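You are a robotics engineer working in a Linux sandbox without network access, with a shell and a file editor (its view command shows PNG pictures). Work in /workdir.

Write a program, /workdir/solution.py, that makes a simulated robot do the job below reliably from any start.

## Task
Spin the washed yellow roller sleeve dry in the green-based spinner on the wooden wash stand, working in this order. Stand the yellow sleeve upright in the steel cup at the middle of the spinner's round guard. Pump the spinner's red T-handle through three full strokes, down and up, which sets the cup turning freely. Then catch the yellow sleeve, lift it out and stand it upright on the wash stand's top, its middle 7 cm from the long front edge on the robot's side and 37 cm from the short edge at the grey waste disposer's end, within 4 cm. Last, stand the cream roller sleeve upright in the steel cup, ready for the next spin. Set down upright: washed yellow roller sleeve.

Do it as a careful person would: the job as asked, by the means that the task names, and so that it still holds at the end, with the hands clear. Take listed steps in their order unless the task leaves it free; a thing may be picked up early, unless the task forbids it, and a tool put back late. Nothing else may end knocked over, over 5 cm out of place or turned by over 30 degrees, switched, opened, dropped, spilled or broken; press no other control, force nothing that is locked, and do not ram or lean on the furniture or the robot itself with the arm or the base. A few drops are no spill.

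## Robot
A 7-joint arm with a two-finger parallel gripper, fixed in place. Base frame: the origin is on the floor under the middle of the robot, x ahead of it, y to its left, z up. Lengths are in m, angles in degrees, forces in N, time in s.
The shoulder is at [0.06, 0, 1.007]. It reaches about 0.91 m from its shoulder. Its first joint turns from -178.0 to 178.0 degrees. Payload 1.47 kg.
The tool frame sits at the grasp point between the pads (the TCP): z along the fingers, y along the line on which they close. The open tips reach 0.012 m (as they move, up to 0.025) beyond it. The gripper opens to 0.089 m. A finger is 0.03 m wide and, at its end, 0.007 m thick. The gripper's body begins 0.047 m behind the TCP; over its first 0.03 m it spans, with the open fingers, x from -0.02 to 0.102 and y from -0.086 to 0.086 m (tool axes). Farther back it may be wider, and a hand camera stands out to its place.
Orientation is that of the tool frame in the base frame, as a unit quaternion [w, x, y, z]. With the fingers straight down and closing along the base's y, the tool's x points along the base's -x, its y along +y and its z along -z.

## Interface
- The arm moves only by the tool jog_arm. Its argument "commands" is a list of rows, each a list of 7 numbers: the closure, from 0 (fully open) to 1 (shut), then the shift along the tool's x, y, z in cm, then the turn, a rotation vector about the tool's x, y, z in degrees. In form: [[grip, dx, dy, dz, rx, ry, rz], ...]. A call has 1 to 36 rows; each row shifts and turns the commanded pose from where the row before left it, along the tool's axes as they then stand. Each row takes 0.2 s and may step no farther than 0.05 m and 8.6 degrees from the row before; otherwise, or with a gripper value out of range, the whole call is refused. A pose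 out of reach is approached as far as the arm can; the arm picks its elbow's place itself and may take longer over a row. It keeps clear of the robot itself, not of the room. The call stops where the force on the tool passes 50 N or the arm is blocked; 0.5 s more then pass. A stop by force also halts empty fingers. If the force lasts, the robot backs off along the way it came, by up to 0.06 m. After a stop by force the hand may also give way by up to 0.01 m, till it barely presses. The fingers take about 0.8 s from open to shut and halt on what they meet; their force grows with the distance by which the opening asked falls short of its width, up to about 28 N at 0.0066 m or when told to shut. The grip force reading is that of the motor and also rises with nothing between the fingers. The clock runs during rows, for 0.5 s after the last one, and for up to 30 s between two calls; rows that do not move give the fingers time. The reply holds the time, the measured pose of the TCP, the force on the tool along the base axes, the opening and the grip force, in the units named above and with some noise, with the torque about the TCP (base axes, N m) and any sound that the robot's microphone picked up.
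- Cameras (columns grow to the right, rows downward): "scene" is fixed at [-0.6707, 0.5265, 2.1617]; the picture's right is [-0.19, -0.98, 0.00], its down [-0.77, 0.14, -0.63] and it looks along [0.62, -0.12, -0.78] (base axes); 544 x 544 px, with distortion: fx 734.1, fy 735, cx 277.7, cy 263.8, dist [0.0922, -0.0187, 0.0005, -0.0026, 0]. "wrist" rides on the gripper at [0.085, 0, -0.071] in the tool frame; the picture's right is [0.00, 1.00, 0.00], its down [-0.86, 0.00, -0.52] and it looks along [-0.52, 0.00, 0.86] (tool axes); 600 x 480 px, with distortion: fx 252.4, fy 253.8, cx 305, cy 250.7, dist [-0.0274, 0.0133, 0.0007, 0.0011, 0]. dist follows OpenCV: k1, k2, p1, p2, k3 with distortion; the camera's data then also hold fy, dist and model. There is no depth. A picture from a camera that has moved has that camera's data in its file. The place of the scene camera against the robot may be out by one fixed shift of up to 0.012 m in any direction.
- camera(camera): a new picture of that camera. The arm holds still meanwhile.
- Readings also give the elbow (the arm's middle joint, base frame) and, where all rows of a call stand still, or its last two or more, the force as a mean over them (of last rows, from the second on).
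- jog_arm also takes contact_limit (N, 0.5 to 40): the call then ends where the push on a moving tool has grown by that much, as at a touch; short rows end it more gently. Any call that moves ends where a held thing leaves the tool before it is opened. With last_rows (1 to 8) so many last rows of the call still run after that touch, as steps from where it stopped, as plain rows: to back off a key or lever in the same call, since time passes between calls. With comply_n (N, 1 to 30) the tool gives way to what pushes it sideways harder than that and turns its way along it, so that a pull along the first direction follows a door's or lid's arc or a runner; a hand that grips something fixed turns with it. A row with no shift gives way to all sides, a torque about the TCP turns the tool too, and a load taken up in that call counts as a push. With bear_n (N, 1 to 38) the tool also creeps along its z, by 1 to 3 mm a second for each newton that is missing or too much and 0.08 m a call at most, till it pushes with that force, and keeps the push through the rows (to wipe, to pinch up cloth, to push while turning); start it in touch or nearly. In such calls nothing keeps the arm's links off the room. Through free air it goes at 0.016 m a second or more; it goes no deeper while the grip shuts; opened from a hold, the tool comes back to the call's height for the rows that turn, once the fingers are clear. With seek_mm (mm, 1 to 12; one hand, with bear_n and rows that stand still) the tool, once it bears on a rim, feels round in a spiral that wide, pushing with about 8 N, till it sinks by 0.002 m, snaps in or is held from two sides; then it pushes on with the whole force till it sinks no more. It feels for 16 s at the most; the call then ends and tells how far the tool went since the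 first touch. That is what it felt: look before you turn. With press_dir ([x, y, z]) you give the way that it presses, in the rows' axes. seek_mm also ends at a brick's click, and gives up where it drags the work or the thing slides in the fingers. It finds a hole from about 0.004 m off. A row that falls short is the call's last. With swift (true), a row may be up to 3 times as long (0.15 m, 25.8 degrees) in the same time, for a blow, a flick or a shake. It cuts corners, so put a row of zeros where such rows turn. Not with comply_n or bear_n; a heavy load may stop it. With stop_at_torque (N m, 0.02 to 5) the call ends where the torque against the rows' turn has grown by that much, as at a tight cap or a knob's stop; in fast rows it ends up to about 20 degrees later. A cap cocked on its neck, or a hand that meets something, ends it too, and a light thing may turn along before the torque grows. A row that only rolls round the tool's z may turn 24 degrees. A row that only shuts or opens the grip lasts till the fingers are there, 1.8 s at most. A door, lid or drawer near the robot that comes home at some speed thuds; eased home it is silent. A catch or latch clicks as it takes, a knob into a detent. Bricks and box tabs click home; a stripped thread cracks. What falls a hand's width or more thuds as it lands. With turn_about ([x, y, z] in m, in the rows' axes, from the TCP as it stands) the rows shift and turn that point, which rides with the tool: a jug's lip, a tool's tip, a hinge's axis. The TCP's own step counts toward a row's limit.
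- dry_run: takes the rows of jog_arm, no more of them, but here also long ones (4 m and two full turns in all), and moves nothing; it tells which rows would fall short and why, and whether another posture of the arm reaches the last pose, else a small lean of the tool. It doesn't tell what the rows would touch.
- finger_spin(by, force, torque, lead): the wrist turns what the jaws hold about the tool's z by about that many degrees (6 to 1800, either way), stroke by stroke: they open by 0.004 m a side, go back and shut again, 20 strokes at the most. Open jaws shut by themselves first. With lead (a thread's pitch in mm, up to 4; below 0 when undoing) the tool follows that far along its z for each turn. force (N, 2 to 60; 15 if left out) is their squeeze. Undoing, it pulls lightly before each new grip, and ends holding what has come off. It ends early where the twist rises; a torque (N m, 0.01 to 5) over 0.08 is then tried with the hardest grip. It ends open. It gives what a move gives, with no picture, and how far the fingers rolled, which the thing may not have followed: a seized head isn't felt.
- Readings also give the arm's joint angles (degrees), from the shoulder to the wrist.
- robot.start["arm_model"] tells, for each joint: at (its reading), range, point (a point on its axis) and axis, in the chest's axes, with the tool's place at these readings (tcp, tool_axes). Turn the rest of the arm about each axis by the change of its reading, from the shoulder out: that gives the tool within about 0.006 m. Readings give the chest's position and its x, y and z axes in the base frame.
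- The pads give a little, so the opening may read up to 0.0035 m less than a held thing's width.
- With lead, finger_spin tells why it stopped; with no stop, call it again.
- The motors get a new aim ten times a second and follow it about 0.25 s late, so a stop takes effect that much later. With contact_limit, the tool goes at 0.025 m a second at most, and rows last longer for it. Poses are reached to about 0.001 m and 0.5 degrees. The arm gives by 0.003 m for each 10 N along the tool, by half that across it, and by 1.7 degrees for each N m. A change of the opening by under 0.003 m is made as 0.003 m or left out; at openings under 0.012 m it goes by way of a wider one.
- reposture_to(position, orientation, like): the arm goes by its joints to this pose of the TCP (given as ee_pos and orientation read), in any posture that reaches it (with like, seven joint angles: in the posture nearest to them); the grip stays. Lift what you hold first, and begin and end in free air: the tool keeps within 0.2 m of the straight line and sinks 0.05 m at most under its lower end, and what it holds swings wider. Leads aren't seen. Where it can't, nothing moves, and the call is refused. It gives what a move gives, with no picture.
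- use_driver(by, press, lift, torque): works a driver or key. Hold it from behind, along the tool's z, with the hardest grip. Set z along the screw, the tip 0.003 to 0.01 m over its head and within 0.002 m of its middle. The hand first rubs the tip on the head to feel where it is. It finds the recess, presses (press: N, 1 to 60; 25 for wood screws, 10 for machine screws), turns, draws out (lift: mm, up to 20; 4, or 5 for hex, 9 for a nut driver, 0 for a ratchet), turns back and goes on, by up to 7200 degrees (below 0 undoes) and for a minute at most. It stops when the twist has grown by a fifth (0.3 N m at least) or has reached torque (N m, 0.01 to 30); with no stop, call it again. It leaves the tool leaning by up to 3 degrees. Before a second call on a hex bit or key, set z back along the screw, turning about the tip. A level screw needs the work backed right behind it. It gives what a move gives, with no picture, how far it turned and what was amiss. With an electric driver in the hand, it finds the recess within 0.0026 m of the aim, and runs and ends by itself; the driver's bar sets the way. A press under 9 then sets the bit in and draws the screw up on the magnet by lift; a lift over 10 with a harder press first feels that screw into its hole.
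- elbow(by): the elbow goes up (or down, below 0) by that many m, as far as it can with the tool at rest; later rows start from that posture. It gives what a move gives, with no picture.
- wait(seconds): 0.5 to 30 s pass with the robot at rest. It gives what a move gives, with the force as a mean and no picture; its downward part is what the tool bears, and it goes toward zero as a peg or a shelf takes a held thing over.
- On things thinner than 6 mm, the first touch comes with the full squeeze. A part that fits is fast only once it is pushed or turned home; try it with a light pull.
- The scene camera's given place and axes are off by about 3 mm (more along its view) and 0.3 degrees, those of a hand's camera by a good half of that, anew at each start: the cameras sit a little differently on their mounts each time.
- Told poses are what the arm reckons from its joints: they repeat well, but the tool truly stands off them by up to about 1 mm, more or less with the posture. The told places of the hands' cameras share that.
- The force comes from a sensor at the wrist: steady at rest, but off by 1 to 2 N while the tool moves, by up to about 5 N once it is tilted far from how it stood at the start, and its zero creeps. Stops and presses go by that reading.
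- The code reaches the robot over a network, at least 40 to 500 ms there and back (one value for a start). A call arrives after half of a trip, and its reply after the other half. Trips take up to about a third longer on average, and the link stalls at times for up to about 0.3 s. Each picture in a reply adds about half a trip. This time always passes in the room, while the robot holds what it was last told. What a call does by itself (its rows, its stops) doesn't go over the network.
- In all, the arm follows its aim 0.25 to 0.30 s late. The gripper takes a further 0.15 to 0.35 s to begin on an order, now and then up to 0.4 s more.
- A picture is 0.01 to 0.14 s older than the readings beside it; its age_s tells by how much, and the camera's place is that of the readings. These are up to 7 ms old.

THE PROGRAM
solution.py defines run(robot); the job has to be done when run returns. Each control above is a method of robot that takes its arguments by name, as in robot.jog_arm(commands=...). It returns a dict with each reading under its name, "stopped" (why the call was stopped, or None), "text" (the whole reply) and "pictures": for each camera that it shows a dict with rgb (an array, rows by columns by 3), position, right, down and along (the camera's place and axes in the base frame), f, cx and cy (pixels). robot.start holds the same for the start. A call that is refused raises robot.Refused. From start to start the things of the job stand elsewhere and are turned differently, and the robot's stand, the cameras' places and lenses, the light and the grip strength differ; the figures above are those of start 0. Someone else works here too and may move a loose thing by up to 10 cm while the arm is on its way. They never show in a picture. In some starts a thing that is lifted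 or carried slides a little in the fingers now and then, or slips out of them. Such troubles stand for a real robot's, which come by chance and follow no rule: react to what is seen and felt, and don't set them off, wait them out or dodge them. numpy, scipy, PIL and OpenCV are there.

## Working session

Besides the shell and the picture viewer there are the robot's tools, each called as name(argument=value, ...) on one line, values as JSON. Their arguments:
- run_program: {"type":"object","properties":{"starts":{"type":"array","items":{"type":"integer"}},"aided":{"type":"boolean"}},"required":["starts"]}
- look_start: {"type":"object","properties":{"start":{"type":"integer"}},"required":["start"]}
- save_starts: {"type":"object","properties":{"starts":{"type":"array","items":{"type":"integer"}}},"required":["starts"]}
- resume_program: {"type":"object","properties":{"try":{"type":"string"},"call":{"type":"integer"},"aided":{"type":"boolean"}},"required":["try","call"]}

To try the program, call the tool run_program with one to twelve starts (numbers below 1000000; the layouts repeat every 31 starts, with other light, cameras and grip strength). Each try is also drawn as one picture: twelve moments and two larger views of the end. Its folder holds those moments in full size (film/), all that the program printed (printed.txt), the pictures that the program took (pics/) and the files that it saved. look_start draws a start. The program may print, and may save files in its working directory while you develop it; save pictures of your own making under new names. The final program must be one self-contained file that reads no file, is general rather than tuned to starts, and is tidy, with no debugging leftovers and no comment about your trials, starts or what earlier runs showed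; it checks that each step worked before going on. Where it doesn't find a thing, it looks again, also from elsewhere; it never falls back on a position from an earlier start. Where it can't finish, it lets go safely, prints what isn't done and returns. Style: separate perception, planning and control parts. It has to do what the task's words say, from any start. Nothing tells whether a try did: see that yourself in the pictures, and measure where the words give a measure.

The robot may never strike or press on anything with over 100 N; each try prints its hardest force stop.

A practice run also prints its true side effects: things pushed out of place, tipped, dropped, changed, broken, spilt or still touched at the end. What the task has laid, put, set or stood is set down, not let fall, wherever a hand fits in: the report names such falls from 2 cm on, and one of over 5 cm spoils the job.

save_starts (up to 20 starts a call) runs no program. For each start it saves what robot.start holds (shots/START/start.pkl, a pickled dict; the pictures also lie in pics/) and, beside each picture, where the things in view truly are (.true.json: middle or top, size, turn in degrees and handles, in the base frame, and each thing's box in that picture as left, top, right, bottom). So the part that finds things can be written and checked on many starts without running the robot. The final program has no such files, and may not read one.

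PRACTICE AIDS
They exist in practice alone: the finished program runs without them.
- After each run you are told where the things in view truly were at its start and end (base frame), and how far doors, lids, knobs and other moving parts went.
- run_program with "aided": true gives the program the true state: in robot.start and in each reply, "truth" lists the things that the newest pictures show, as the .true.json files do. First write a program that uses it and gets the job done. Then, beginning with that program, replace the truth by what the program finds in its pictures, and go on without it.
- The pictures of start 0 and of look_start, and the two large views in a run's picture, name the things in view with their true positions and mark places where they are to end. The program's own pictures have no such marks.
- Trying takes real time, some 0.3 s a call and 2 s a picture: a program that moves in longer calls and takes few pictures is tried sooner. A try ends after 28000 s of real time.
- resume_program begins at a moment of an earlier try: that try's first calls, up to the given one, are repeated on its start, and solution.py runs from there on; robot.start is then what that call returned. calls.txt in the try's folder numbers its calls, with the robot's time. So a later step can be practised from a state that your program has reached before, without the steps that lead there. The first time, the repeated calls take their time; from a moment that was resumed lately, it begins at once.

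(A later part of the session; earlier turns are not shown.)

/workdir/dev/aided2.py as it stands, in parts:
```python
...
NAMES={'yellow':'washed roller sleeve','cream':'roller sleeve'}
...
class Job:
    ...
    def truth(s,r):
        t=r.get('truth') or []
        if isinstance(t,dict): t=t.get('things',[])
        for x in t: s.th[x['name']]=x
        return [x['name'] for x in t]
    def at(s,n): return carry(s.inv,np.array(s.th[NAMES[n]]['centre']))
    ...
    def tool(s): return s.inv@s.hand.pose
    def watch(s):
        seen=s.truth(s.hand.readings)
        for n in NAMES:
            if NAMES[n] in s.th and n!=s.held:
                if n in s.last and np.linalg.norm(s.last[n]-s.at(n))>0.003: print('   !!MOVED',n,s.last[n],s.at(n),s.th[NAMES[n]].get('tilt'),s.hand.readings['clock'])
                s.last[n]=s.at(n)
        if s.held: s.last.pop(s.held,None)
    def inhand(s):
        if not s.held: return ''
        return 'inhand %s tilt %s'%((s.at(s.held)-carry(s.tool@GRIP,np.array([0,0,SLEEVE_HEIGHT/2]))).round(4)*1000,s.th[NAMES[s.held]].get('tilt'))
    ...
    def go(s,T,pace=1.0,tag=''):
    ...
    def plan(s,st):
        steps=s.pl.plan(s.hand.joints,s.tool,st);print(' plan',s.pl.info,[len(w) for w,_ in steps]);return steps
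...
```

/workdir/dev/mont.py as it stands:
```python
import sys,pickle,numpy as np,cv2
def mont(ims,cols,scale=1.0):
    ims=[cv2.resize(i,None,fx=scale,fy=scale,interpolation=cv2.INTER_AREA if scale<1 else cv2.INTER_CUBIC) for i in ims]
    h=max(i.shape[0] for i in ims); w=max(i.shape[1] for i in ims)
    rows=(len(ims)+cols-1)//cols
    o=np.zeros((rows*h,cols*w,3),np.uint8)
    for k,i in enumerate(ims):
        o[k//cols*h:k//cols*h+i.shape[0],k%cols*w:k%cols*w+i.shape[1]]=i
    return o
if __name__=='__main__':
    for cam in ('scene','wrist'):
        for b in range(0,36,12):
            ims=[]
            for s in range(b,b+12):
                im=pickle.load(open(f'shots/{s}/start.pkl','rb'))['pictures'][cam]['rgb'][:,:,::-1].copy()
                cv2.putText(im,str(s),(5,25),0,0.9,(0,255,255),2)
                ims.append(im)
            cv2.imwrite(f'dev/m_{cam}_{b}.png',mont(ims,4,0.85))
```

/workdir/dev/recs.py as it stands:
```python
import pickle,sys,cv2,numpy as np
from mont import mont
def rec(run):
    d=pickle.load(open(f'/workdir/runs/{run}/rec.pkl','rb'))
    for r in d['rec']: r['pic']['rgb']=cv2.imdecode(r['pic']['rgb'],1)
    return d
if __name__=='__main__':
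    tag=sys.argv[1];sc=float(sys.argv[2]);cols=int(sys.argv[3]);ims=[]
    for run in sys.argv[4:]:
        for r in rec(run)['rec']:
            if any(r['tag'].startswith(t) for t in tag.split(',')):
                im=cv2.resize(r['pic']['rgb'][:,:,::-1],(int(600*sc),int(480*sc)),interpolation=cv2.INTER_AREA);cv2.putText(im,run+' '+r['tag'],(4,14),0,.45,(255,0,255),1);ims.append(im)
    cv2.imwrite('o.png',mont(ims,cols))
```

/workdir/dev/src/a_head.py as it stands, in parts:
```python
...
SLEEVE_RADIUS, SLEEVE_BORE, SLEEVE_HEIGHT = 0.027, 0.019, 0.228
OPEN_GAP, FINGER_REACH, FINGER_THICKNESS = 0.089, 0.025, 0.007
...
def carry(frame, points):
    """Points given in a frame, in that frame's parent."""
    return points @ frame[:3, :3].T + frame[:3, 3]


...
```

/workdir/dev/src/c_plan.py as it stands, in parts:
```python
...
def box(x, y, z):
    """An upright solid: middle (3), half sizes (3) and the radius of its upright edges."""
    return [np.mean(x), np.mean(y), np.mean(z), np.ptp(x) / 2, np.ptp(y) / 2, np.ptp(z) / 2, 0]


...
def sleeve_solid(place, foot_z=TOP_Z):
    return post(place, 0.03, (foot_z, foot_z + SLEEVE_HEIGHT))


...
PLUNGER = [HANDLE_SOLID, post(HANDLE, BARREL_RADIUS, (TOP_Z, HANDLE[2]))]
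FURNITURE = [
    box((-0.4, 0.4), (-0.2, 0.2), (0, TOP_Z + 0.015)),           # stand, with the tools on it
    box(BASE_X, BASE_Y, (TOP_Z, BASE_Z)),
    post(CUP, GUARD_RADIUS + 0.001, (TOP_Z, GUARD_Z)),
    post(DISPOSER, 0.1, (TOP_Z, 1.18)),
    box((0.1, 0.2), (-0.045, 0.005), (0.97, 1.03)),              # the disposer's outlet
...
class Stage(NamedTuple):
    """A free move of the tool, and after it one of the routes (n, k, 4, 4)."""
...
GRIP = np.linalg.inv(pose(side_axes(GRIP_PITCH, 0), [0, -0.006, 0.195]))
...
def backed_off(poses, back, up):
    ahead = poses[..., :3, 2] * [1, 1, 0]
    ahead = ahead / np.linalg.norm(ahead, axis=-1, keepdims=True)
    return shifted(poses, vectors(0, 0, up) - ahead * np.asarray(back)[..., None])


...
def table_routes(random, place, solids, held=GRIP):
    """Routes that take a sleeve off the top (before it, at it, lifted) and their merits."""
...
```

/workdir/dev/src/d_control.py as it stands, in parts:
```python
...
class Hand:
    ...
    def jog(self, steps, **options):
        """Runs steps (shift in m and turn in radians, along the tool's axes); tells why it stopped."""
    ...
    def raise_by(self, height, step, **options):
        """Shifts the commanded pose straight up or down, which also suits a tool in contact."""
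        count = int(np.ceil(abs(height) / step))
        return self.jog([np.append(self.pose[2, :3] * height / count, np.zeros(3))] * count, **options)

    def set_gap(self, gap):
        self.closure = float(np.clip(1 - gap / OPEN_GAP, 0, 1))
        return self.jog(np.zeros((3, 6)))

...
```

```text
truly, parts that move: roller spinner plunger slides from 0 (shut) to 80 (open) mm: -0 at the start, -0 to 80 on the way, -0 at the end; water heater switch turns from -7 (shut) to 7 (open) degrees: -7 at the start, -7 to -7 on the way, -7 at the end; water heater thermostat turns from 0 (shut) to 160 (open) degrees: 0 at the start, 0 to 0 on the way, 0 at the end; waste disposer reset button slides from 0 (shut) to 3 (open) mm: -0 at the start, -0 to -0 on the way, -0 at the end; water heater inlet valve turns from 90 (shut) to 0 (open) degrees: 90 at the start, 90 to 90 on the way, 90 at the end; roller spinner spindle turns from 0 (shut) to 360 (open) degrees: 0 at the start, 0 to 7564.4 on the way, 7561.2 at the end; waste disposer shaft turns from 0 (shut) to 360 (open) degrees: 0 at the start, 0 to 0 on the way, 0 at the end; waste disposer switch turns from -7 (shut) to 7 (open) degrees: -7 at the start, -7 to -7 on the way, -7 at the end
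 [-0.0212 -0.0212  0.    ]
   look seated yellow [('yellow', [0.03, -0.129, 1.014], 0), ('cream', [-0.366, -0.155, 1.014], 0)] inhand [-0.2  2.4 -1. ] tilt 0
  gap 0.0888
  back     t 120.8 err [-0.3 -0.   0.3] 0.4 dq 1 g 1.00 gap 0.0888 ff 0.0 F [0.1, 0.1, 0.8]   
   look after yellow [('yellow', [0.03, -0.129, 1.014], 0), ('cream', [-0.366, -0.155, 1.014], 0)] 
 plan (1, np.float64(0.9997596085575635), np.float64(10.005992991525105)) [1, 0]
  to       t 126.1 err [ 0.1 -0.2 -0.6] 0.6 dq 1 g 1.00 gap 0.0888 ff 0.0 F [-0.3, -0.2, 0.8]   
  to       t 130.3 err [-0.3  0.9  0.4] 0.3 dq 0 g 1.00 gap 0.0888 ff 0.1 F [-0.1, 0.1, 0.9]   
   look before cream [('yellow', [0.03, -0.129, 1.014], 0), ('cream', [-0.366, -0.155, 1.014], 0)] 
  at       t 133.6 err [ 0.1 -0.2 -1.1] 0.3 dq 0 g 1.00 gap 0.0888 ff 0.1 F [-0.4, 0.3, 1.1]   
   look at cream [('yellow', [0.03, -0.129, 1.014], 0), ('cream', [-0.366, -0.155, 1.014], 0)] 
  gap 0.0428 2.6 136.4
   look gripped cream [('yellow', [0.03, -0.129, 1.014], 0), ('cream', [-0.366, -0.153, 1.014], 0)] inhand [0.2 1.7 0.1] tilt 0
  carry    t 140.7 err [ 0.2  0.7 -0.1] 0.4 dq 1 g 1.00 gap 0.0428 ff 1.5 F [-0.5, 0.3, 0.4] inhand [-0.4  0.9  0.1] tilt 0  
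   look carry cream [('yellow', [0.03, -0.129, 1.014], 0), ('cream', [-0.366, -0.153, 1.268], 0)] inhand [-0.4  0.9  0.1] tilt 0
  carry    t 143.7 err [-0.7 -0.2 -0.2] 0.1 dq 0 g 1.00 gap 0.0428 ff 2.2 F [-0.4, 0.1, 0.7] inhand [-1.1  1.4  0.2] tilt 0  
  carry    t 146.5 err [ 0.6 -0.2  0.4] 0.1 dq 0 g 1.00 gap 0.0428 ff 2.2 F [-0.4, 0.4, 0.6] inhand [-1.3  1.3  0.6] tilt 0  
  carry    t 148.5 err [ 0.1  0.2 -0.5] 0.1 dq 0 g 1.00 gap 0.0428 ff 2.0 F [-0.4, 0.1, 0.5] inhand [-0.3  1.5  0.5] tilt 0  
   look carry cream [('yellow', [0.03, -0.129, 1.014], 0), ('cream', [-0.251, -0.019, 1.152], 0)] inhand [-1.   0.8  0.5] tilt 0
  align    t 150.5 err [-0.  -0.1  0.2] 0.1 dq 0 g 1.00 gap 0.0428 ff 2.2 F [-0.3, 0.4, 0.6] inhand [-1.3  1.1  0.3] tilt 0  
  lower stopped in row 20: the force on the tool changed by as much  [ 0.4682 -0.4584 -0.3965] 156.9 inhand [-1.   0.8  0.9] tilt 0 F [-0.0707  0.2121  0.1   ] T [-0.0283  0.      0.    ]
   look seated cream [('yellow', [0.03, -0.129, 1.014], 0), ('cream', [-0.25, -0.021, 1.066], 0)] inhand [-1.   0.8  0.9] tilt 0
  gap 0.0888
  back     t 162.3 err [ 0.1 -0.5 -0. ] 0.2 dq 0 g 1.00 gap 0.0888 ff 0.0 F [-0.1, 0.4, 1.1]   
   look after cream [('yellow', [0.03, -0.129, 1.014], 0), ('cream', [-0.25, -0.021, 1.066], 0)] 
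DONE

start 8: the program ran to its end; ended at 232 s after 160 calls; force stops 0; side effects: roller sleeve on the floor; roller sleeve was dropped, not set down; picture: runs/015_start8/film.png
truly, at the start (base frame, m): washed roller sleeve middle [0.376, -0.255, 1.014], turned 106.0 degrees; roller spinner plunger middle [0.509, -0.283, 1.122], slid to -0.0 (shut 0.0, open 0.08); wash stand top top [0.453, -0.368, 0.9], turned -135.0 degrees; roller sleeve middle [0.501, -0.088, 1.014], turned -92.0 degrees; water heater switch middle [0.475, -0.263, 1.415], turned to -7.0 degrees (shut -7.0, open 7.0); waste disposer reset button middle [0.265, -0.47, 1.162], slid to -0.0 (shut 0.0, open 0.003); water heater thermostat middle [0.59, -0.138, 1.405], turned to 0.0 degrees (shut 0.0, open 160.0)
truly, at the end (base frame, m): washed roller sleeve middle [0.34, -0.296, 1.014], turned -57.0 degrees; roller spinner plunger middle [0.509, -0.283, 1.122], slid to -0.0 (shut 0.0, open 0.08); wash stand top top [0.453, -0.368, 0.9], turned -135.0 degrees; water heater thermostat middle [0.59, -0.138, 1.405], turned to 0.0 degrees (shut 0.0, open 160.0); water heater switch middle [0.475, -0.263, 1.415], turned to -7.0 degrees (shut -7.0, open 7.0); roller spinner spindle middle [0.615, -0.177, 0.97], turned to 7708.2 degrees (shut 0.0, open 360.0); water heater inlet valve middle [0.724, -0.291, 1.23], turned to 90.0 degrees (shut 90.0, open 0.0)
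truly, parts that move: roller spinner plunger slides from 0 (shut) to 80 (open) mm: -0 at the start, -0 to 80 on the way, -0 at the end; water heater switch turns from -7 (shut) to 7 (open) degrees: -7 at the start, -7 to -7 on the way, -7 at the end; waste disposer reset button slides from 0 (shut) to 3 (open) mm: -0 at the start, -0 to -0 on the way, -0 at the end; water heater thermostat turns from 0 (shut) to 160 (open) degrees: 0 at the start, 0 to 0 on the way, 0 at the end; water heater inlet valve turns from 90 (shut) to 0 (open) degrees: 90 at the start, 90 to 90 on the way, 90 at the end; roller spinner spindle turns from 0 (shut) to 360 (open) degrees: 0 at the start, -15.8 to 7709.9 on the way, 7708.2 at the end; waste disposer shaft turns from 0 (shut) to 360 (open) degrees: 0 at the start, 0 to 0 on the way, 0 at the end; waste disposer switch turns from -7 (shut) to 7 (open) degrees: -7 at the start, -7 to -7 on the way, -7 at the end
lt 1 F [0.2121 0.0707 0.7   ] T [-0.0919  0.0354  0.05  ]
   look seated yellow [('yellow', [0.03, -0.131, 1.014], 1), ('cream', [-0.232, -0.164, 1.014], 0)] inhand [-0.   0.5 -2.1] tilt 1
  gap 0.0888
  back     t 210.7 err [-1.1 -0.4 -0.5] 0.3 dq 1 g 1.00 gap 0.0888 ff 0.1 F [0.7, 0.4, 0.0]   
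   look after yellow [('yellow', [0.029, -0.131, 1.014], 0), ('cream', [-0.232, -0.164, 1.014], 0)] 
 plan (1, np.float64(0.9986873700702423), np.float64(6.273501139666154)) [0, 0]
  to       t 214.7 err [-0.7  0.6  0.3] 0.5 dq 1 g 1.00 gap 0.0888 ff 0.1 F [0.6, 0.3, 0.4]   
   look before cream [('yellow', [0.029, -0.131, 1.014], 0), ('cream', [-0.232, -0.164, 1.014], 0)] 
  at       t 217.2 err [0.5 0.3 0. ] 0.2 dq 0 g 1.00 gap 0.0888 ff 0.0 F [0.6, 0.3, 0.3]   
   look at cream [('yellow', [0.029, -0.131, 1.014], 0), ('cream', [-0.232, -0.164, 1.014], 0)] 
  gap 0.0429 3.0 220.5
   look gripped cream [('yellow', [0.029, -0.131, 1.014], 0), ('cream', [-0.231, -0.163, 1.014], 0)] inhand [ 0.2  0.9 -0.1] tilt 0
  carry    t 224.2 err [-0.4  0.4 -0.4] 0.3 dq 0 g 1.00 gap 0.0414 ff 13.5 F [0.6, 0.2, 0.1] inhand [ -0.2   3.3 -33.6] tilt 3  
   look carry cream [('yellow', [0.029, -0.131, 1.014], 0), ('cream', [-0.233, -0.16, 1.144], 3)] inhand [ -1.    4.  -33.6] tilt 3
  carry    t 225.1 err [-43.3 -14.   -0.1] 17.0 dq 13 g 1.00 gap 0.0414 ff 0.0 F [0.3, 0.6, 0.5] inhand [ -15.2 -215.9 -580.9] tilt 142 !!STOP stopped in row 2: the held thing left the tool; the commanded pose is now the measured one 
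   look left [('yellow', [0.029, -0.131, 1.014], 0), ('cream', [-0.246, -0.455, 0.113], 38)] inhand [  -18.1  -292.2 -1064.9] tilt 38
   look left2 [('yellow', [0.029, -0.131, 1.014], 0), ('cream', [-0.294, -0.378, 0.026], 90)] inhand [  -66.2  -214.5 -1151.8] tilt 90
   look left2 [('yellow', [0.029, -0.131, 1.014], 0)] inhand [  -66.2  -214.5 -1151.8] tilt 90
   after stop gap 0.0414 0.0 [0.4, 0.5, 0.4]
!!LOST {'name': 'roller sleeve', 'centre': [0.394, 0.107, 0.026], 'size': [0.06, 0.052, 0.228], 'yaw': -119.0, 'tilt': 90, 'foot_top_z': [-0.013, 0.065]} [-0.2942 -0.3776  0.026 ]
  back     t 231.5 err [-0.4  0.1  0.1] 0.0 dq 0 g 1.00 gap 0.0884 ff 0.2 F [0.7, 0.1, 0.6]   
   look lost [('yellow', [0.029, -0.131, 1.014], 0)] 
   look lost [('yellow', [0.029, -0.131, 1.014], 0)] 
!!LOST {'name': 'roller sleeve', 'centre': [0.394, 0.107, 0.026], 'size': [0.06, 0.052, 0.228], 'yaw': -119.0, 'tilt': 90, 'foot_top_z': [-0.013, 0.065]} [-0.2942 -0.3776  0.026 ]
NOT DONE fell

start 28: the program ran to its end; ended at 179 s after 90 calls; force stops 0; side effects: none; picture: runs/015_start28/film.png
truly, at the start (base frame, m): washed roller sleeve middle [0.569, -0.18, 1.014], turned 65.0 degrees; roller spinner plunger middle [0.71, -0.04, 1.122], slid to -0.0 (shut 0.0, open 0.08); wash stand top top [0.73, -0.14, 0.9], turned -90.0 degrees; roller sleeve middle [0.556, -0.039, 1.014], turned -70.0 degrees; water heater thermostat middle [0.665, 0.12, 1.405], turned to 0.0 degrees (shut 0.0, open 160.0); water heater switch middle [0.671, -0.05, 1.415], turned to -7.0 degrees (shut -7.0, open 7.0)
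truly, at the end (base frame, m): washed roller sleeve middle [0.598, -0.172, 1.014], turned -161.0 degrees; roller spinner plunger middle [0.71, -0.04, 1.122], slid to -0.0 (shut 0.0, open 0.08); roller sleeve middle [0.709, 0.109, 1.066], turned -79.0 degrees; water heater thermostat middle [0.665, 0.12, 1.405], turned to 0.0 degrees (shut 0.0, open 160.0); water heater switch middle [0.671, -0.05, 1.415], turned to -7.0 degrees (shut -7.0, open 7.0); water heater inlet valve middle [0.868, 0.106, 1.23], turned to 90.0 degrees (shut 90.0, open 0.0); roller spinner spindle middle [0.71, 0.11, 0.97], turned to 7676.0 degrees (shut 0.0, open 360.0)
truly, parts that move: roller spinner plunger slides from 0 (shut) to 80 (open) mm: -0 at the start, -0 to 80 on the way, -0 at the end; water heater thermostat turns from 0 (shut) to 160 (open) degrees: 0 at the start, 0 to 0 on the way, 0 at the end; water heater switch turns from -7 (shut) to 7 (open) degrees: -7 at the start, -7 to -7 on the way, -7 at the end; waste disposer reset button slides from 0 (shut) to 3 (open) mm: -0 at the start, -0 to -0 on the way, -0 at the end; water heater inlet valve turns from 90 (shut) to 0 (open) degrees: 90 at the start, 90 to 90 on the way, 90 at the end; roller spinner spindle turns from 0 (shut) to 360 (open) degrees: 0 at the start, 0 to 7676 on the way, 7676 at the end; waste disposer shaft turns from 0 (shut) to 360 (open) degrees: 0 at the start, 0 to 0 on the way, 0 at the end; waste disposer switch turns from -7 (shut) to 7 (open) degrees: -7 at the start, -7 to -7 on the way, -7 at the end
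on the tool changed by as much a [-0.1447 -0.4569 -0.1188] 139.7 inhand [-0.2  1.4 -2.6] tilt 1 F [0. 0. 0.] T [ 0.01 -0.    0.  ]
   look seated yellow [('yellow', [0.031, -0.131, 1.015], 1), ('cream', [-0.101, -0.174, 1.014], 0)] inhand [-0.2  1.4 -1.6] tilt 1
  gap 0.0888
  back     t 144.8 err [ 0.  -0.7 -0.1] 0.4 dq 0 g 0.83 gap 0.0888 ff 0.1 F [-0.1, 0.0, 0.2]   
   look after yellow [('yellow', [0.032, -0.132, 1.014], 0), ('cream', [-0.101, -0.174, 1.014], 0)] 
 plan (1, np.float64(0.9987060872414162), np.float64(6.531029777933072)) [0, 0]
  to       t 148.4 err [-0.  -0.6 -0.2] 0.3 dq 0 g 1.00 gap 0.0888 ff 0.0 F [0.0, -0.1, 0.2]   
   look before cream [('yellow', [0.032, -0.132, 1.014], 0), ('cream', [-0.101, -0.174, 1.014], 0)] 
  at       t 151.5 err [0.4 1.  0.5] 0.3 dq 1 g 1.00 gap 0.0888 ff 0.1 F [0.0, 0.0, 0.3]   
   look at cream [('yellow', [0.032, -0.132, 1.014], 0), ('cream', [-0.101, -0.174, 1.014], 0)] 
  gap 0.0432 3.2 154.1
   look gripped cream [('yellow', [0.032, -0.132, 1.014], 0), ('cream', [-0.101, -0.173, 1.014], 0)] inhand [-0.1  1.4 -2.2] tilt 0
  carry    t 157.3 err [-0.7  0.2 -2. ] 0.3 dq 0 g 1.00 gap 0.0429 ff 2.6 F [-0.1, 0.0, -0.5] inhand [-0.6  1.6 -2. ] tilt 1  
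   look carry cream [('yellow', [0.032, -0.132, 1.014], 0), ('cream', [-0.101, -0.172, 1.174], 1)] inhand [ 0.4  1.6 -2. ] tilt 1
  carry    t 160.4 err [ 0.6 -0.3  1.1] 0.1 dq 0 g 1.00 gap 0.0429 ff 2.9 F [0.1, 0.0, -0.1] inhand [-0.4  1.2 -2.1] tilt 0  
  carry    t 163.2 err [-0.   0.5 -0.4] 0.3 dq 1 g 1.00 gap 0.0429 ff 3.3 F [-0.1, 0.0, -0.4] inhand [-0.3  1.5 -1.6] tilt 0  
  carry    t 165.1 err [-0.1 -0.1  0. ] 0.3 dq 0 g 1.00 gap 0.0429 ff 3.1 F [-0.1, 0.0, -0.5] inhand [-0.5  1.  -2. ] tilt 0  
   look carry cream [('yellow', [0.032, -0.132, 1.014], 0), ('cream', [-0.251, -0.019, 1.15], 0)] inhand [-0.5  1.  -2. ] tilt 0
  align    t 166.6 err [ 0.   0.1 -0.1] 0.3 dq 0 g 1.00 gap 0.0429 ff 2.7 F [-0.1, 0.2, -0.4] inhand [ 0.3  1.4 -1.9] tilt 1  
  lower stopped in row 20: the force on the tool changed by as much  [ 1.1308  0.2733 -0.4107] 172.9 inhand [-0.2  0.9 -1.6] tilt 1 F [ 0.2 -0.   0.4] T [-0.03  0.02  0.03]
   look seated cream [('yellow', [0.032, -0.132, 1.014], 0), ('cream', [-0.248, -0.02, 1.066], 1)] inhand [-0.2  0.9 -1.6] tilt 1
  gap 0.0885
  back     t 178.3 err [0.6 0.  0. ] 0.2 dq 1 g 1.00 gap 0.0885 ff 0.0 F [0.1, 0.0, 0.0]   
   look after cream [('yellow', [0.032, -0.132, 1.014], 0), ('cream', [-0.249, -0.021, 1.066], 0)] 
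DONE
```

```bash
cd /workdir/runs && for s in 9 12 8; do echo "== $s"; grep -E "cmd" 015_start$s/printed.txt | cut -c1-130; done; for s in 9 10 11 12 13 14 16 28; do echo "== $s"; grep -E '!!' 015_start$s/printed.txt | cut -c1-170; done; for s in 15 8; do echo "== $s"; grep -E "carry |gripped|STOP|align|left2" 015_start$s/printed.txt | grep -v "look carry" | sed -E 's/err \[[^]]*\] [0-9.]+ dq [0-9]+ g [0-9.]+//; s/\[\(.*\)\] //' | cut -c1-150; grep -c RIM 015_start$s/printed.txt; done
```

```text
== 9
   down cmd -80.0 None [ -0.2   0.3 -67.9] [ 0.9 -2.1 13.5] 55.7 0.0671 0.0
   more cmd -92.1 None [ -0.1   0.1 -78.5] [ 1.7 -3.1 14.8] 57.4 0.0778 0.0
   more cmd -97.1 None [ -0.3   0.1 -80.9] [ 1.7 -4.  18. ] 58.7 0.08 0.0
   more cmd -102.1 None [ -0.3  -0.1 -81. ] [ 2.5 -5.7 24.2] 60.0 0.08 0.0
   up cmd -4.0 None [-0.6  1.5 -0.8] [ 0.1 -1.8  3.6] 62.2 0.0002 0.0
   down cmd -102.1 None [ -0.6   2.5 -81. ] [ 1.1 -3.5 24. ] 65.7 0.08 0.0
   up cmd -4.0 None [-0.5  4.3 -1.9] [-0.4 -1.1  3.3] 67.6 0.0011 0.0
   down cmd -102.1 None [ -0.1   5.1 -80.8] [ 2.7 -5.7 25.8] 71.1 0.08 0.0
   up cmd -4.0 None [-0.3  7.2 -2.2] [-0.5 -1.2  3.6] 73.0 0.0016 0.0
   off cmd 10.0 None [0.7 8.1 8.8] [-0.2  0.1 -0.2] 74.3 -0.0 0.0
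== 12
   down cmd -80.0 None [  0.5   0.4 -70.9] [-2.4 -0.4 13.7] 67.7 0.068 0.0
   more cmd -89.1 None [  0.6   0.  -79.2] [-2.4 -0.8 15. ] 69.1 0.0765 0.0
   more cmd -94.1 None [  0.7   0.3 -82.8] [-2.7 -1.6 16.4] 70.4 0.08 0.0
   more cmd -99.1 None [  0.8   0.1 -82.8] [-4.3 -3.3 24.6] 71.7 0.08 0.0
   up cmd -4.0 None [-0.   1.  -2.4] [ 1.5 -1.6  2.7] 73.8 -0.0 0.0
   down cmd -99.1 None [ -0.8   1.5 -82.4] [-4.5 -3.8 26.2] 77.1 0.08 0.0
   up cmd -4.0 None [-1.   2.3 -2.3] [ 1.8 -1.7  2.9] 79.0 -0.0 0.0
   down cmd -99.1 None [ -1.3   3.4 -82.3] [-4.7 -3.6 26.4] 82.3 0.08 0.0
   up cmd -4.0 None [-1.7  4.6 -2. ] [ 2.  -2.3  3.7] 84.1 0.0001 0.0
   off cmd 10.0 None [-3.4  5.1  9.3] [-0.2 -0.2 -0.3] 85.4 -0.0 0.0
== 8
   down cmd -80.0 None [  0.1  -0.2 -60.4] [ 0.6 -4.7 24.6] 150.4 0.0582 0.0
   more cmd -99.6 None [  0.   -0.2 -76.6] [-0.5 -4.9 29.5] 152.3 0.0742 0.0
   more cmd -104.6 None [  0.   -0.2 -80.3] [-0.4 -5.4 30.7] 153.6 0.0781 0.0
   more cmd -109.6 None [  0.1  -0.5 -82.4] [ 1.1 -5.6 34. ] 154.9 0.08 0.0
   more cmd -114.6 None [  0.1  -0.7 -82.5] [-0.2 -4.9 40. ] 156.2 0.08 0.0
   up cmd -4.0 None [-1.8  3.1 -1.6] [ 1.3 -2.3  4.2] 158.5 -0.0 0.0
   down cmd -114.6 None [ -2.6   2.8 -82. ] [  1.8 -12.2  42.6] 162.0 0.08 0.0
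   up cmd -4.0 None [-4.3  7.6 -1.6] [ 2.3 -2.5  5.3] 164.1 -0.0 0.0
   down cmd -114.6 None [ -5.2   7.8 -82.3] [ 1.6 -8.3 41.6] 167.6 0.08 0.0
   up cmd -4.0 None [-8.2 12.2 -2. ] [ 1.1 -2.5  4.4] 169.8 -0.0 0.0
   off cmd 10.0 None [-7.9 12.5  8.6] [-0.  -0.1  0.1] 171.1 -0.0 0.0
== 9
== 10
== 11
== 12
== 13
  carry    t 27.4 err [ 4.2 -4.3  0.3] 0.3 dq 1 g 1.00 gap 0.0428 ff 2.9 F [0.1, 0.1, -0.7] inhand [-0.2  1.5 -2.3] tilt 0 !!STOP stopped in row 7: the held thing left th
== 14
   !!MOVED yellow [-0.2524 -0.0205  1.066 ] [-0.2482 -0.0205  1.066 ] 0 84.9
== 16
== 28
== 15
   look gripped yellow inhand [ 1.3  0.1 -1.6] tilt 0
  carry    t 28.9  gap 0.0428 ff 2.4 F [0.5, 1.2, 0.7] inhand [ 0.6  0.3 -1.5] tilt 1  
  carry    t 32.4  gap 0.0428 ff 2.6 F [1.1, 1.4, -0.3] inhand [-0.4  1.3 -5.4] tilt 2  
  carry    t 34.4  gap 0.0428 ff 2.5 F [1.1, 1.2, 0.2] inhand [-0.4  2.2 -5.2] tilt 1  
  carry    t 36.2  gap 0.0428 ff 2.5 F [0.8, 1.2, 0.2] inhand [-1.   2.1 -5.5] tilt 1  
  align    t 37.7  gap 0.0428 ff 2.3 F [1.0, 1.4, -0.2] inhand [-0.8  2.  -5.1] tilt 2  
   look gripped yellow inhand [-0.4  0.9 -1.5] tilt 0
  carry    t 208.4  gap 0.0432 ff 3.6 F [1.3, 1.2, -0.7] inhand [-0.7  1.3 -0.8] tilt 1  
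  carry    t 210.4  gap 0.0432 ff 3.6 F [1.3, 1.1, -0.5] inhand [-0.6  1.2 -1. ] tilt 1  
  carry    t 212.8  gap 0.0432 ff 3.6 F [0.8, 0.8, -1.0] inhand [-0.5  1.5 -1.1] tilt 1  
  carry    t 215.2  gap 0.0432 ff 3.2 F [1.1, 1.2, -0.5] inhand [-1.   0.4 -1.6] tilt 0  
  carry    t 218.1  gap 0.0432 ff 4.0 F [0.8, 1.2, -0.4] inhand [-0.8  1.2 -1.6] tilt 0  
   look gripped cream inhand [-0.7  0.8 -0.6] tilt 0
  carry    t 252.4  gap 0.0424 ff 2.1 F [0.9, 1.0, -0.4] inhand [-1.   0.1 -0.5] tilt 1  
  carry    t 256.1  gap 0.0424 ff 2.4 F [1.2, 0.6, -1.6] inhand [ 0.6  2.2 -5.5] tilt 1  
  carry    t 258.6  gap 0.0424 ff 2.6 F [1.1, 0.3, -1.3] inhand [  1.9   5.1 -11.8] tilt 4  
  carry    t 260.4  gap 0.0424 ff 2.2 F [1.2, 0.7, -1.4] inhand [  2.1   4.9 -11.7] tilt 3  
  align    t 262.2  gap 0.0424 ff 2.4 F [1.1, 0.8, -1.2] inhand [  1.7   5.4 -11.7] tilt 3  
34
== 8
   look gripped yellow inhand [0.8 1.3 0.1] tilt 0
  carry    t 25.8  gap 0.0429 ff 2.2 F [0.5, -0.1, -0.4] inhand [ 0.6  1.3 -0.6] tilt 0  
  carry    t 28.3  gap 0.0429 ff 1.8 F [0.6, -0.2, -0.3] inhand [ 0.1  1.4 -0.2] tilt 0  
  carry    t 31.0  gap 0.0429 ff 2.5 F [0.3, 0.1, -0.3] inhand [ 1.9  3.6 -5. ] tilt 2  
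  carry    t 32.8  gap 0.0429 ff 2.2 F [0.4, -0.3, -0.1] inhand [ 1.3  3.6 -5.1] tilt 2  
  align    t 34.5  gap 0.0429 ff 1.9 F [0.8, 0.1, -0.2] inhand [ 0.9  2.9 -5.3] tilt 1  
   look gripped yellow inhand [ 0.3  1.1 -1.2] tilt 1
  carry    t 187.7  gap 0.0437 ff 3.4 F [0.5, 0.0, -0.3] inhand [ 0.6  0.6 -1. ] tilt 1  
  carry    t 189.7  gap 0.0437 ff 4.0 F [0.6, 0.3, -0.5] inhand [ 0.1  1.4 -1.2] tilt 1  
  carry    t 192.2  gap 0.0433 ff 3.8 F [0.5, 0.0, -0.3] inhand [ 0.2  1.3 -1.1] tilt 1  
  carry    t 194.3  gap 0.0433 ff 4.0 F [0.6, 0.5, -0.7] inhand [ 0.2  0.6 -0.7] tilt 1  
  carry    t 198.8  gap 0.0433 ff 3.7 F [0.6, 0.5, -0.4] inhand [-0.4  0.8 -1.3] tilt 0  
   look gripped cream inhand [ 0.2  0.9 -0.1] tilt 0
  carry    t 224.2  gap 0.0414 ff 13.5 F [0.6, 0.2, 0.1] inhand [ -0.2   3.3 -33.6] tilt 3  
  carry    t 225.1  gap 0.0414 ff 0.0 F [0.3, 0.6, 0.5] inhand [ -15.2 -215.9 -580.9] tilt 142 !!STOP stopped in row 2: the held thing left the tool; 
   look left2 inhand [  -66.2  -214.5 -1151.8] tilt 90
   look left2 inhand [  -66.2  -214.5 -1151.8] tilt 90
13
```

```bash
cd /workdir/dev && cat > e4.py <<'EOF'

import builtins
LOG=open('log.txt','w')
def print(*a): builtins.print(*a,file=LOG,flush=True)
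def slipstudy(s):
    blind=FURNITURE+[box((-.4,.2),(-.2,.1),(.9,1.16))]
    name='yellow';h=s.hand
    for n,gap in enumerate([.042,.034,.0,.042,.034,.0,.038,.03]):
        sol=FURNITURE+PLUNGER+[sleeve_solid(s.at('cream')[:2])];P=s.at(name)
        (w1,r1),=s.plan([Stage(*table_routes(s.rng,P[:2],sol),sol+[sleeve_solid(P[:2])])])
        for T in w1+[r1[0]]: s.go(T,tag='to')
        s.go(r1[1],0.5,'at');s.robot.camera(camera='wrist');s.held=name;h.set_gap(gap);s.watch()
        print('GRIP',gap,h.gap,h.readings['finger_force'],s.inhand())
        up=r1[1][2,:3];side=r1[1][0,:3];lost=False
        for d in [up*.02,up*.02,up*.02,up*.02]+[side*.03,-side*.03]*4+[side*0]*3+[-up*.02]*3:
            st=h.jog([np.append(d/2,np.zeros(3))]*2);s.watch()
            print('   t %.1f z %.3f gap %.4f ff %.1f Fz %.1f'%(h.readings['clock'],s.tool[2,3]-r1[1][2,3],h.gap,h.readings['finger_force'],h.readings['force'][2]),s.inhand(),st or '')
            if np.linalg.norm(s.at(s.held)-carry(s.tool@GRIP,np.array([0,0,SLEEVE_HEIGHT/2])))>0.045: lost=True;break
        if not lost: h.raise_by(-0.04,0.005,contact_limit=2)
        h.set_gap(OPEN_GAP);s.held=None;s.go(backed_off(s.tool,.08,.02),.5,'back');s.truth(s.robot.camera(camera='wrist'))
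        print('END',s.at(name),s.th[NAMES[name]].get('tilt'))
        if s.th[NAMES[name]].get('tilt',0)>10: return
Job.run=slipstudy
EOF
cat src/a_head.py src/c_plan.py src/d_control.py aided2.py e4.py > ../solution.py
```

```text
(no output)
```

run_program(starts=[8,15,6], aided=true)

```text
start 8: the program ran to its end; ended at 274 s after 209 calls; force stops 0; side effects: none; picture: runs/016_start8/film.png
truly, at the start (base frame, m): washed roller sleeve middle [0.376, -0.255, 1.014], turned 106.0 degrees; roller spinner plunger middle [0.509, -0.283, 1.122], slid to -0.0 (shut 0.0, open 0.08); wash stand top top [0.453, -0.368, 0.9], turned -135.0 degrees; roller sleeve middle [0.501, -0.088, 1.014], turned -92.0 degrees; water heater switch middle [0.475, -0.263, 1.415], turned to -7.0 degrees (shut -7.0, open 7.0); waste disposer reset button middle [0.265, -0.47, 1.162], slid to -0.0 (shut 0.0, open 0.003); water heater thermostat middle [0.59, -0.138, 1.405], turned to 0.0 degrees (shut 0.0, open 160.0)
truly, at the end (base frame, m): washed roller sleeve middle [0.379, -0.259, 1.014], turned 122.0 degrees; roller spinner plunger middle [0.509, -0.283, 1.122], slid to -0.0 (shut 0.0, open 0.08); wash stand top top [0.453, -0.368, 0.9], turned -135.0 degrees; roller sleeve middle [0.501, -0.088, 1.014], turned -92.0 degrees; waste disposer reset button middle [0.265, -0.47, 1.162], slid to -0.0 (shut 0.0, open 0.003); roller spinner spindle middle [0.615, -0.177, 0.97], turned to 0.0 degrees (shut 0.0, open 360.0); water heater switch middle [0.475, -0.263, 1.415], turned to -7.0 degrees (shut -7.0, open 7.0); waste disposer shaft middle [0.269, -0.523, 0.986], turned to 0.0 degrees (shut 0.0, open 360.0); water heater thermostat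 middle [0.59, -0.138, 1.405], turned to 0.0 degrees (shut 0.0, open 160.0); waste disposer switch middle [0.132, -0.492, 0.94], turned to -7.0 degrees (shut -7.0, open 7.0); water heater inlet valve middle [0.724, -0.291, 1.23], turned to 90.0 degrees (shut 90.0, open 0.0)
truly, parts that move: roller spinner plunger slides from 0 (shut) to 80 (open) mm: -0 at the start, -0 to -0 on the way, -0 at the end; water heater switch turns from -7 (shut) to 7 (open) degrees: -7 at the start, -7 to -7 on the way, -7 at the end; waste disposer reset button slides from 0 (shut) to 3 (open) mm: -0 at the start, -0 to -0 on the way, -0 at the end; water heater thermostat turns from 0 (shut) to 160 (open) degrees: 0 at the start, 0 to 0 on the way, 0 at the end; waste disposer shaft turns from 0 (shut) to 360 (open) degrees: 0 at the start, 0 to 0 on the way, 0 at the end; waste disposer switch turns from -7 (shut) to 7 (open) degrees: -7 at the start, -7 to -7 on the way, -7 at the end; roller spinner spindle turns from 0 (shut) to 360 (open) degrees: 0 at the start, 0 to 0 on the way, 0 at the end; water heater inlet valve turns from 90 (shut) to 0 (open) degrees: 90 at the start, 90 to 90 on the way, 90 at the end

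start 15: the program ran to its end; ended at 276 s after 209 calls; force stops 0; side effects: none; picture: runs/016_start15/film.png
truly, at the start (base frame, m): washed roller sleeve middle [0.521, 0.026, 1.014], turned 134.0 degrees; roller spinner plunger middle [0.66, 0.06, 1.122], slid to -0.0 (shut 0.0, open 0.08); wash stand top top [0.68, -0.04, 0.9], turned -90.0 degrees; roller sleeve middle [0.506, 0.224, 1.014], turned 92.0 degrees; water heater switch middle [0.622, 0.05, 1.415], turned to -7.0 degrees (shut -7.0, open 7.0); waste disposer reset button middle [0.62, -0.245, 1.162], slid to -0.0 (shut 0.0, open 0.003); water heater thermostat middle [0.615, 0.22, 1.405], turned to 0.0 degrees (shut 0.0, open 160.0)
truly, at the end (base frame, m): washed roller sleeve middle [0.522, 0.033, 1.014], turned 158.0 degrees; roller spinner plunger middle [0.66, 0.06, 1.122], slid to -0.0 (shut 0.0, open 0.08); wash stand top top [0.68, -0.04, 0.9], turned -90.0 degrees; roller sleeve middle [0.506, 0.224, 1.014], turned 92.0 degrees; hex crank wrench middle [0.495, -0.177, 0.907], turned -90.0 degrees; waste disposer reset button middle [0.62, -0.245, 1.162], slid to -0.0 (shut 0.0, open 0.003); roller spinner spindle middle [0.66, 0.21, 0.97], turned to 0.0 degrees (shut 0.0, open 360.0); water heater switch middle [0.622, 0.05, 1.415], turned to -7.0 degrees (shut -7.0, open 7.0); waste disposer shaft middle [0.66, -0.28, 0.986], turned to 0.0 degrees (shut 0.0, open 360.0); waste disposer switch middle [0.541, -0.355, 0.94], turned to -7.0 degrees (shut -7.0, open 7.0); water heater thermostat middle [0.615, 0.22, 1.405], turned to 0.0 degrees (shut 0.0, open 160.0); water heater inlet valve middle [0.818, 0.206, 1.23], turned to 90.0 degrees (shut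 90.0, open 0.0)
truly, parts that move: roller spinner plunger slides from 0 (shut) to 80 (open) mm: -0 at the start, -0 to -0 on the way, -0 at the end; water heater switch turns from -7 (shut) to 7 (open) degrees: -7 at the start, -7 to -7 on the way, -7 at the end; waste disposer reset button slides from 0 (shut) to 3 (open) mm: -0 at the start, -0 to -0 on the way, -0 at the end; water heater thermostat turns from 0 (shut) to 160 (open) degrees: 0 at the start, 0 to 0 on the way, 0 at the end; roller spinner spindle turns from 0 (shut) to 360 (open) degrees: 0 at the start, 0 to 0 on the way, 0 at the end; waste disposer shaft turns from 0 (shut) to 360 (open) degrees: 0 at the start, 0 to 0 on the way, 0 at the end; waste disposer switch turns from -7 (shut) to 7 (open) degrees: -7 at the start, -7 to -7 on the way, -7 at the end; water heater inlet valve turns from 90 (shut) to 0 (open) degrees: 90 at the start, 90 to 90 on the way, 90 at the end

start 6: the program ran to its end; ended at 280 s after 211 calls; force stops 0; side effects: none; picture: runs/016_start6/film.png
truly, at the start (base frame, m): washed roller sleeve middle [0.355, 0.291, 1.014], turned 74.0 degrees; roller spinner cup top [0.318, 0.544, 0.952], turned -45.0 degrees; roller spinner plunger middle [0.424, 0.438, 1.122], slid to -0.0 (shut 0.0, open 0.08); wash stand top top [0.509, 0.382, 0.9], turned -45.0 degrees; roller sleeve middle [0.248, 0.388, 1.014], turned -41.0 degrees; water heater switch middle [0.404, 0.404, 1.415], turned to -7.0 degrees (shut -7.0, open 7.0); water heater thermostat middle [0.279, 0.52, 1.405], turned to 0.0 degrees (shut 0.0, open 160.0)
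truly, at the end (base frame, m): washed roller sleeve middle [0.362, 0.296, 1.014], turned 96.0 degrees; roller spinner cup top [0.318, 0.544, 0.952], turned -45.0 degrees; roller spinner plunger middle [0.424, 0.438, 1.122], slid to -0.0 (shut 0.0, open 0.08); wash stand top top [0.509, 0.382, 0.9], turned -45.0 degrees; roller sleeve middle [0.248, 0.388, 1.014], turned -41.0 degrees; hex crank wrench middle [0.475, 0.155, 0.907], turned -45.0 degrees; waste disposer reset button middle [0.612, 0.194, 1.162], slid to -0.0 (shut 0.0, open 0.003); roller spinner spindle middle [0.318, 0.544, 0.97], turned to 0.0 degrees (shut 0.0, open 360.0); water heater switch middle [0.404, 0.404, 1.415], turned to -7.0 degrees (shut -7.0, open 7.0); waste disposer shaft middle [0.665, 0.198, 0.986], turned to 0.0 degrees (shut 0.0, open 360.0); water heater thermostat middle [0.279, 0.52, 1.405], turned to 0.0 degrees (shut 0.0, open 160.0); waste disposer switch middle [0.634, 0.061, 0.94], turned to -7.0 degrees (shut -7.0, open 7.0); water heater inlet valve middle [0.432, 0.653, 1.23], turned to 90.0 degrees (shut 90.0, open 0.0)
truly, parts that move: roller spinner plunger slides from 0 (shut) to 80 (open) mm: -0 at the start, -0 to -0 on the way, -0 at the end; water heater switch turns from -7 (shut) to 7 (open) degrees: -7 at the start, -7 to -7 on the way, -7 at the end; water heater thermostat turns from 0 (shut) to 160 (open) degrees: 0 at the start, 0 to 0 on the way, 0 at the end; waste disposer reset button slides from 0 (shut) to 3 (open) mm: -0 at the start, -0 to -0 on the way, -0 at the end; roller spinner spindle turns from 0 (shut) to 360 (open) degrees: 0 at the start, 0 to 0 on the way, 0 at the end; waste disposer shaft turns from 0 (shut) to 360 (open) degrees: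 0 at the start, 0 to 0 on the way, 0 at the end; waste disposer switch turns from -7 (shut) to 7 (open) degrees: -7 at the start, -7 to -7 on the way, -7 at the end; water heater inlet valve turns from 90 (shut) to 0 (open) degrees: 90 at the start, 90 to 90 on the way, 90 at the end
```

```bash
cd /workdir/runs && cat > ../dev/slog.py <<'EOF'
import re,sys,numpy as np
for f in sys.argv[1:]:
    print('==',f);prev=None
    for l in open(f):
        m=re.search(r'inhand \[([^]]*)\] tilt (\d+)',l)
        if l.startswith('GRIP'): print(l.rstrip()[:90]);prev=np.array(m[1].split(),float);pl=l
        elif l.startswith('   t ') and m:
            v=np.array(m[1].split(),float)
            if np.linalg.norm(v-prev)>2 or 'stopped' in l: print(l.rstrip()[:140])
            prev=v
EOF
python ../dev/slog.py 016_start*/log.txt
```

```text
== 016_start15/log.txt
GRIP 0.042 0.0436 4.9 inhand [-0.1  0.6 -2. ] tilt 1
GRIP 0.034 0.0376 8.8 inhand [-2.2  1.3 -0.7] tilt 1
GRIP 0.0 0.032 21.3 inhand [-1.5  1.  -1.5] tilt 1
GRIP 0.042 0.0439 4.5 inhand [-1.8  0.6 -1. ] tilt 0
GRIP 0.034 0.0372 9.0 inhand [-0.3 -0.4 -1.6] tilt 1
GRIP 0.0 0.032 22.6 inhand [-1.9  1.8  0. ] tilt 0
GRIP 0.038 0.04 6.2 inhand [-0.8  1.  -0.8] tilt 0
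GRIP 0.03 0.0345 11.3 inhand [-0.5  0.9 -1.8] tilt 0
== 016_start6/log.txt
GRIP 0.042 0.0435 4.4 inhand [ 0.2  0.7 -1.2] tilt 0
GRIP 0.034 0.0378 9.7 inhand [ 0.2  0.6 -1.4] tilt 1
GRIP 0.0 0.0358 20.7 inhand [-0.2  1.7 -0.7] tilt 1
GRIP 0.042 0.0442 4.6 inhand [-0.4  1.2 -1.1] tilt 1
GRIP 0.034 0.0381 9.5 inhand [-0.1  1.  -1. ] tilt 1
GRIP 0.0 0.0294 21.2 inhand [ 0.7  0.9 -1.2] tilt 0
   t 198.6 z 0.081 gap 0.0262 ff 25.4 Fz -1.0 inhand [ 0.3  3.4 -5.5] tilt 3
GRIP 0.038 0.0397 3.9 inhand [ 0.4  2.4 -1. ] tilt 0
GRIP 0.03 0.0333 7.9 inhand [ 0.3  0.7 -0.6] tilt 0
== 016_start8/log.txt
GRIP 0.042 0.0437 3.5 inhand [ 0.3  1.  -1. ] tilt 0
   t 17.0 z 0.020 gap 0.0503 ff 0.3 Fz 0.5 inhand [  0.8   0.5 -19.7] tilt 0
GRIP 0.034 0.0366 9.6 inhand [ 0.7  1.3 -2.3] tilt 1
GRIP 0.0 0.0318 22.7 inhand [ 0.8  2.6 -0.1] tilt 1
GRIP 0.042 0.0437 3.5 inhand [ 0.3  2.  -1.4] tilt 0
GRIP 0.034 0.0366 8.5 inhand [-0.3  0.7 -1.9] tilt 0
GRIP 0.0 0.0326 23.0 inhand [ 0.5  1.  -1.5] tilt 1
GRIP 0.038 0.0396 6.6 inhand [-0.7  1.9 -1.7] tilt 0
GRIP 0.03 0.0333 10.5 inhand [ 0.6  1.5 -1.9] tilt 1
```

```bash
cd /workdir/runs && grep -A26 -m1 GRIP 016_start8/log.txt | cut -c1-120; grep -B3 -A4 "t 198.6" 016_start6/log.txt | cut -c1-120; grep -n -A3 "gripped cream" 015_start8/printed.txt | cut -c1-200; tail -22 015_start8/calls.txt
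```

```text
GRIP 0.042 0.0437 3.5 inhand [ 0.3  1.  -1. ] tilt 0
   t 17.0 z 0.020 gap 0.0503 ff 0.3 Fz 0.5 inhand [  0.8   0.5 -19.7] tilt 0 
   t 18.1 z 0.040 gap 0.0429 ff 2.6 Fz -0.3 inhand [  0.7   0.4 -19.6] tilt 0 
   t 19.2 z 0.060 gap 0.0429 ff 2.4 Fz -0.4 inhand [  1.1   0.4 -19.6] tilt 0 
   t 20.4 z 0.080 gap 0.0429 ff 2.6 Fz -0.1 inhand [  0.9   0.6 -20.1] tilt 0 
   t 21.5 z 0.079 gap 0.0429 ff 2.6 Fz -0.2 inhand [  0.5   1.1 -20.1] tilt 0 
   t 22.6 z 0.080 gap 0.0429 ff 3.0 Fz -0.5 inhand [  0.2   0.4 -19.8] tilt 0 
   t 23.7 z 0.080 gap 0.0429 ff 2.0 Fz -0.3 inhand [  0.2   0.3 -20.1] tilt 0 
   t 24.8 z 0.080 gap 0.0429 ff 1.8 Fz -0.1 inhand [  0.4   0.8 -20.1] tilt 0 
   t 25.9 z 0.079 gap 0.0429 ff 2.2 Fz -0.6 inhand [  0.1   0.4 -19.4] tilt 0 
   t 27.0 z 0.080 gap 0.0429 ff 2.0 Fz -0.4 inhand [  0.8   0.2 -19.2] tilt 0 
   t 28.1 z 0.080 gap 0.0429 ff 2.6 Fz -0.2 inhand [  0.1   0.8 -19.9] tilt 0 
   t 29.2 z 0.080 gap 0.0429 ff 2.4 Fz -0.4 inhand [  1.    0.3 -19.9] tilt 0 
   t 30.3 z 0.080 gap 0.0429 ff 2.6 Fz -0.5 inhand [  1.    0.5 -19.9] tilt 0 
   t 31.4 z 0.080 gap 0.0429 ff 1.9 Fz -0.5 inhand [  1.1   0.4 -19.8] tilt 0 
   t 32.5 z 0.080 gap 0.0429 ff 1.4 Fz -0.4 inhand [  1.1   0.4 -19.8] tilt 0 
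   t 33.6 z 0.060 gap 0.0429 ff 2.8 Fz -0.2 inhand [  1.2   0.3 -20. ] tilt 0 
   t 34.8 z 0.040 gap 0.0429 ff 2.6 Fz -0.2 inhand [  0.7   0.9 -20. ] tilt 0 
   t 35.9 z 0.020 gap 0.0429 ff 2.6 Fz -0.4 inhand [  0.    0.3 -19.6] tilt 0 
  back     t 41.6 err [-0.5 -0.4  1. ] 0.2 dq 0 g 1.00 gap 0.0888 ff 0.1 F [0.6, -0.5, 0.2]   
END [-0.0233 -0.1336  1.014 ] 0
 plan (1, np.float64(0.9956472044555329), np.float64(2.635051419804942)) [0]
  to       t 44.0 err [ 0.3 -0.  -1.1] 0.4 dq 0 g 1.00 gap 0.0888 ff 0.1 F [0.6, -0.1, 0.3]   
  at       t 46.3 err [-0.1  0.   0.7] 0.2 dq 1 g 1.00 gap 0.0888 ff 0.1 F [0.6, -0.1, 0.1]   
GRIP 0.034 0.0366 9.6 inhand [ 0.7  1.3 -2.3] tilt 1
   t 50.2 z 0.021 gap 0.0366 ff 8.7 Fz -0.2 inhand [ 0.7  1.5 -1.7] tilt 1 
   t 51.4 z 0.041 gap 0.0366 ff 9.2 Fz -0.3 inhand [ 1.1  1.9 -2. ] tilt 1 
   t 195.2 z 0.080 gap 0.0262 ff 26.1 Fz -1.0 inhand [ 1.   1.4 -0.4] tilt 0 
   t 196.4 z 0.080 gap 0.0262 ff 26.0 Fz -1.6 inhand [ 1.4  1.4 -1.4] tilt 0 
   t 197.5 z 0.080 gap 0.0262 ff 25.4 Fz -1.4 inhand [ 0.9  1.4 -1.3] tilt 0 
   t 198.6 z 0.081 gap 0.0262 ff 25.4 Fz -1.0 inhand [ 0.3  3.4 -5.5] tilt 3 
   t 199.7 z 0.080 gap 0.0262 ff 25.2 Fz -1.0 inhand [ 0.9  3.7 -6.2] tilt 3 
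   t 200.8 z 0.080 gap 0.0262 ff 26.0 Fz -1.4 inhand [ 0.3  3.3 -6.4] tilt 3 
   t 201.9 z 0.080 gap 0.0262 ff 24.9 Fz -1.3 inhand [ 0.3  3.2 -6.3] tilt 3 
   t 203.0 z 0.080 gap 0.0262 ff 25.5 Fz -1.3 inhand [ 0.3  3.2 -6.4] tilt 3 
114:   look gripped cream [('yellow', [0.029, -0.131, 1.014], 0), ('cream', [-0.231, -0.163, 1.014], 0)] inhand [ 0.2  0.9 -0.1] tilt 0
115-  carry    t 224.2 err [-0.4  0.4 -0.4] 0.3 dq 0 g 1.00 gap 0.0414 ff 13.5 F [0.6, 0.2, 0.1] inhand [ -0.2   3.3 -33.6] tilt 3  
116-   look carry cream [('yellow', [0.029, -0.131, 1.014], 0), ('cream', [-0.233, -0.16, 1.144], 3)] inhand [ -1.    4.  -33.6] tilt 3
117-  carry    t 225.1 err [-43.3 -14.   -0.1] 17.0 dq 13 g 1.00 gap 0.0414 ff 0.0 F [0.3, 0.6, 0.5] inhand [ -15.2 -215.9 -580.9] tilt 142 !!STOP stopped in row 2: the held thing left the tool; the c
139 205.6 s jog_arm
140 205.8 s camera
141 208.0 s jog_arm
142 210.7 s jog_arm
143 210.8 s camera
144 214.7 s jog_arm
145 214.8 s camera
146 217.2 s jog_arm
147 217.4 s camera
148 220.5 s jog_arm
149 220.7 s camera
150 224.2 s jog_arm
151 224.3 s camera
152 225.1 s jog_arm
153 225.3 s camera
154 227.1 s jog_arm
155 227.2 s camera
156 227.4 s camera
157 229.4 s jog_arm
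158 231.5 s jog_arm
159 231.7 s camera
160 231.9 s camera
```

```bash
cd /workdir/dev && python recs.py "before cream,at cream,gripped cream,carry cream" 0.65 5 015_start15 015_start8 015_start12
```

```text
(no output)
```

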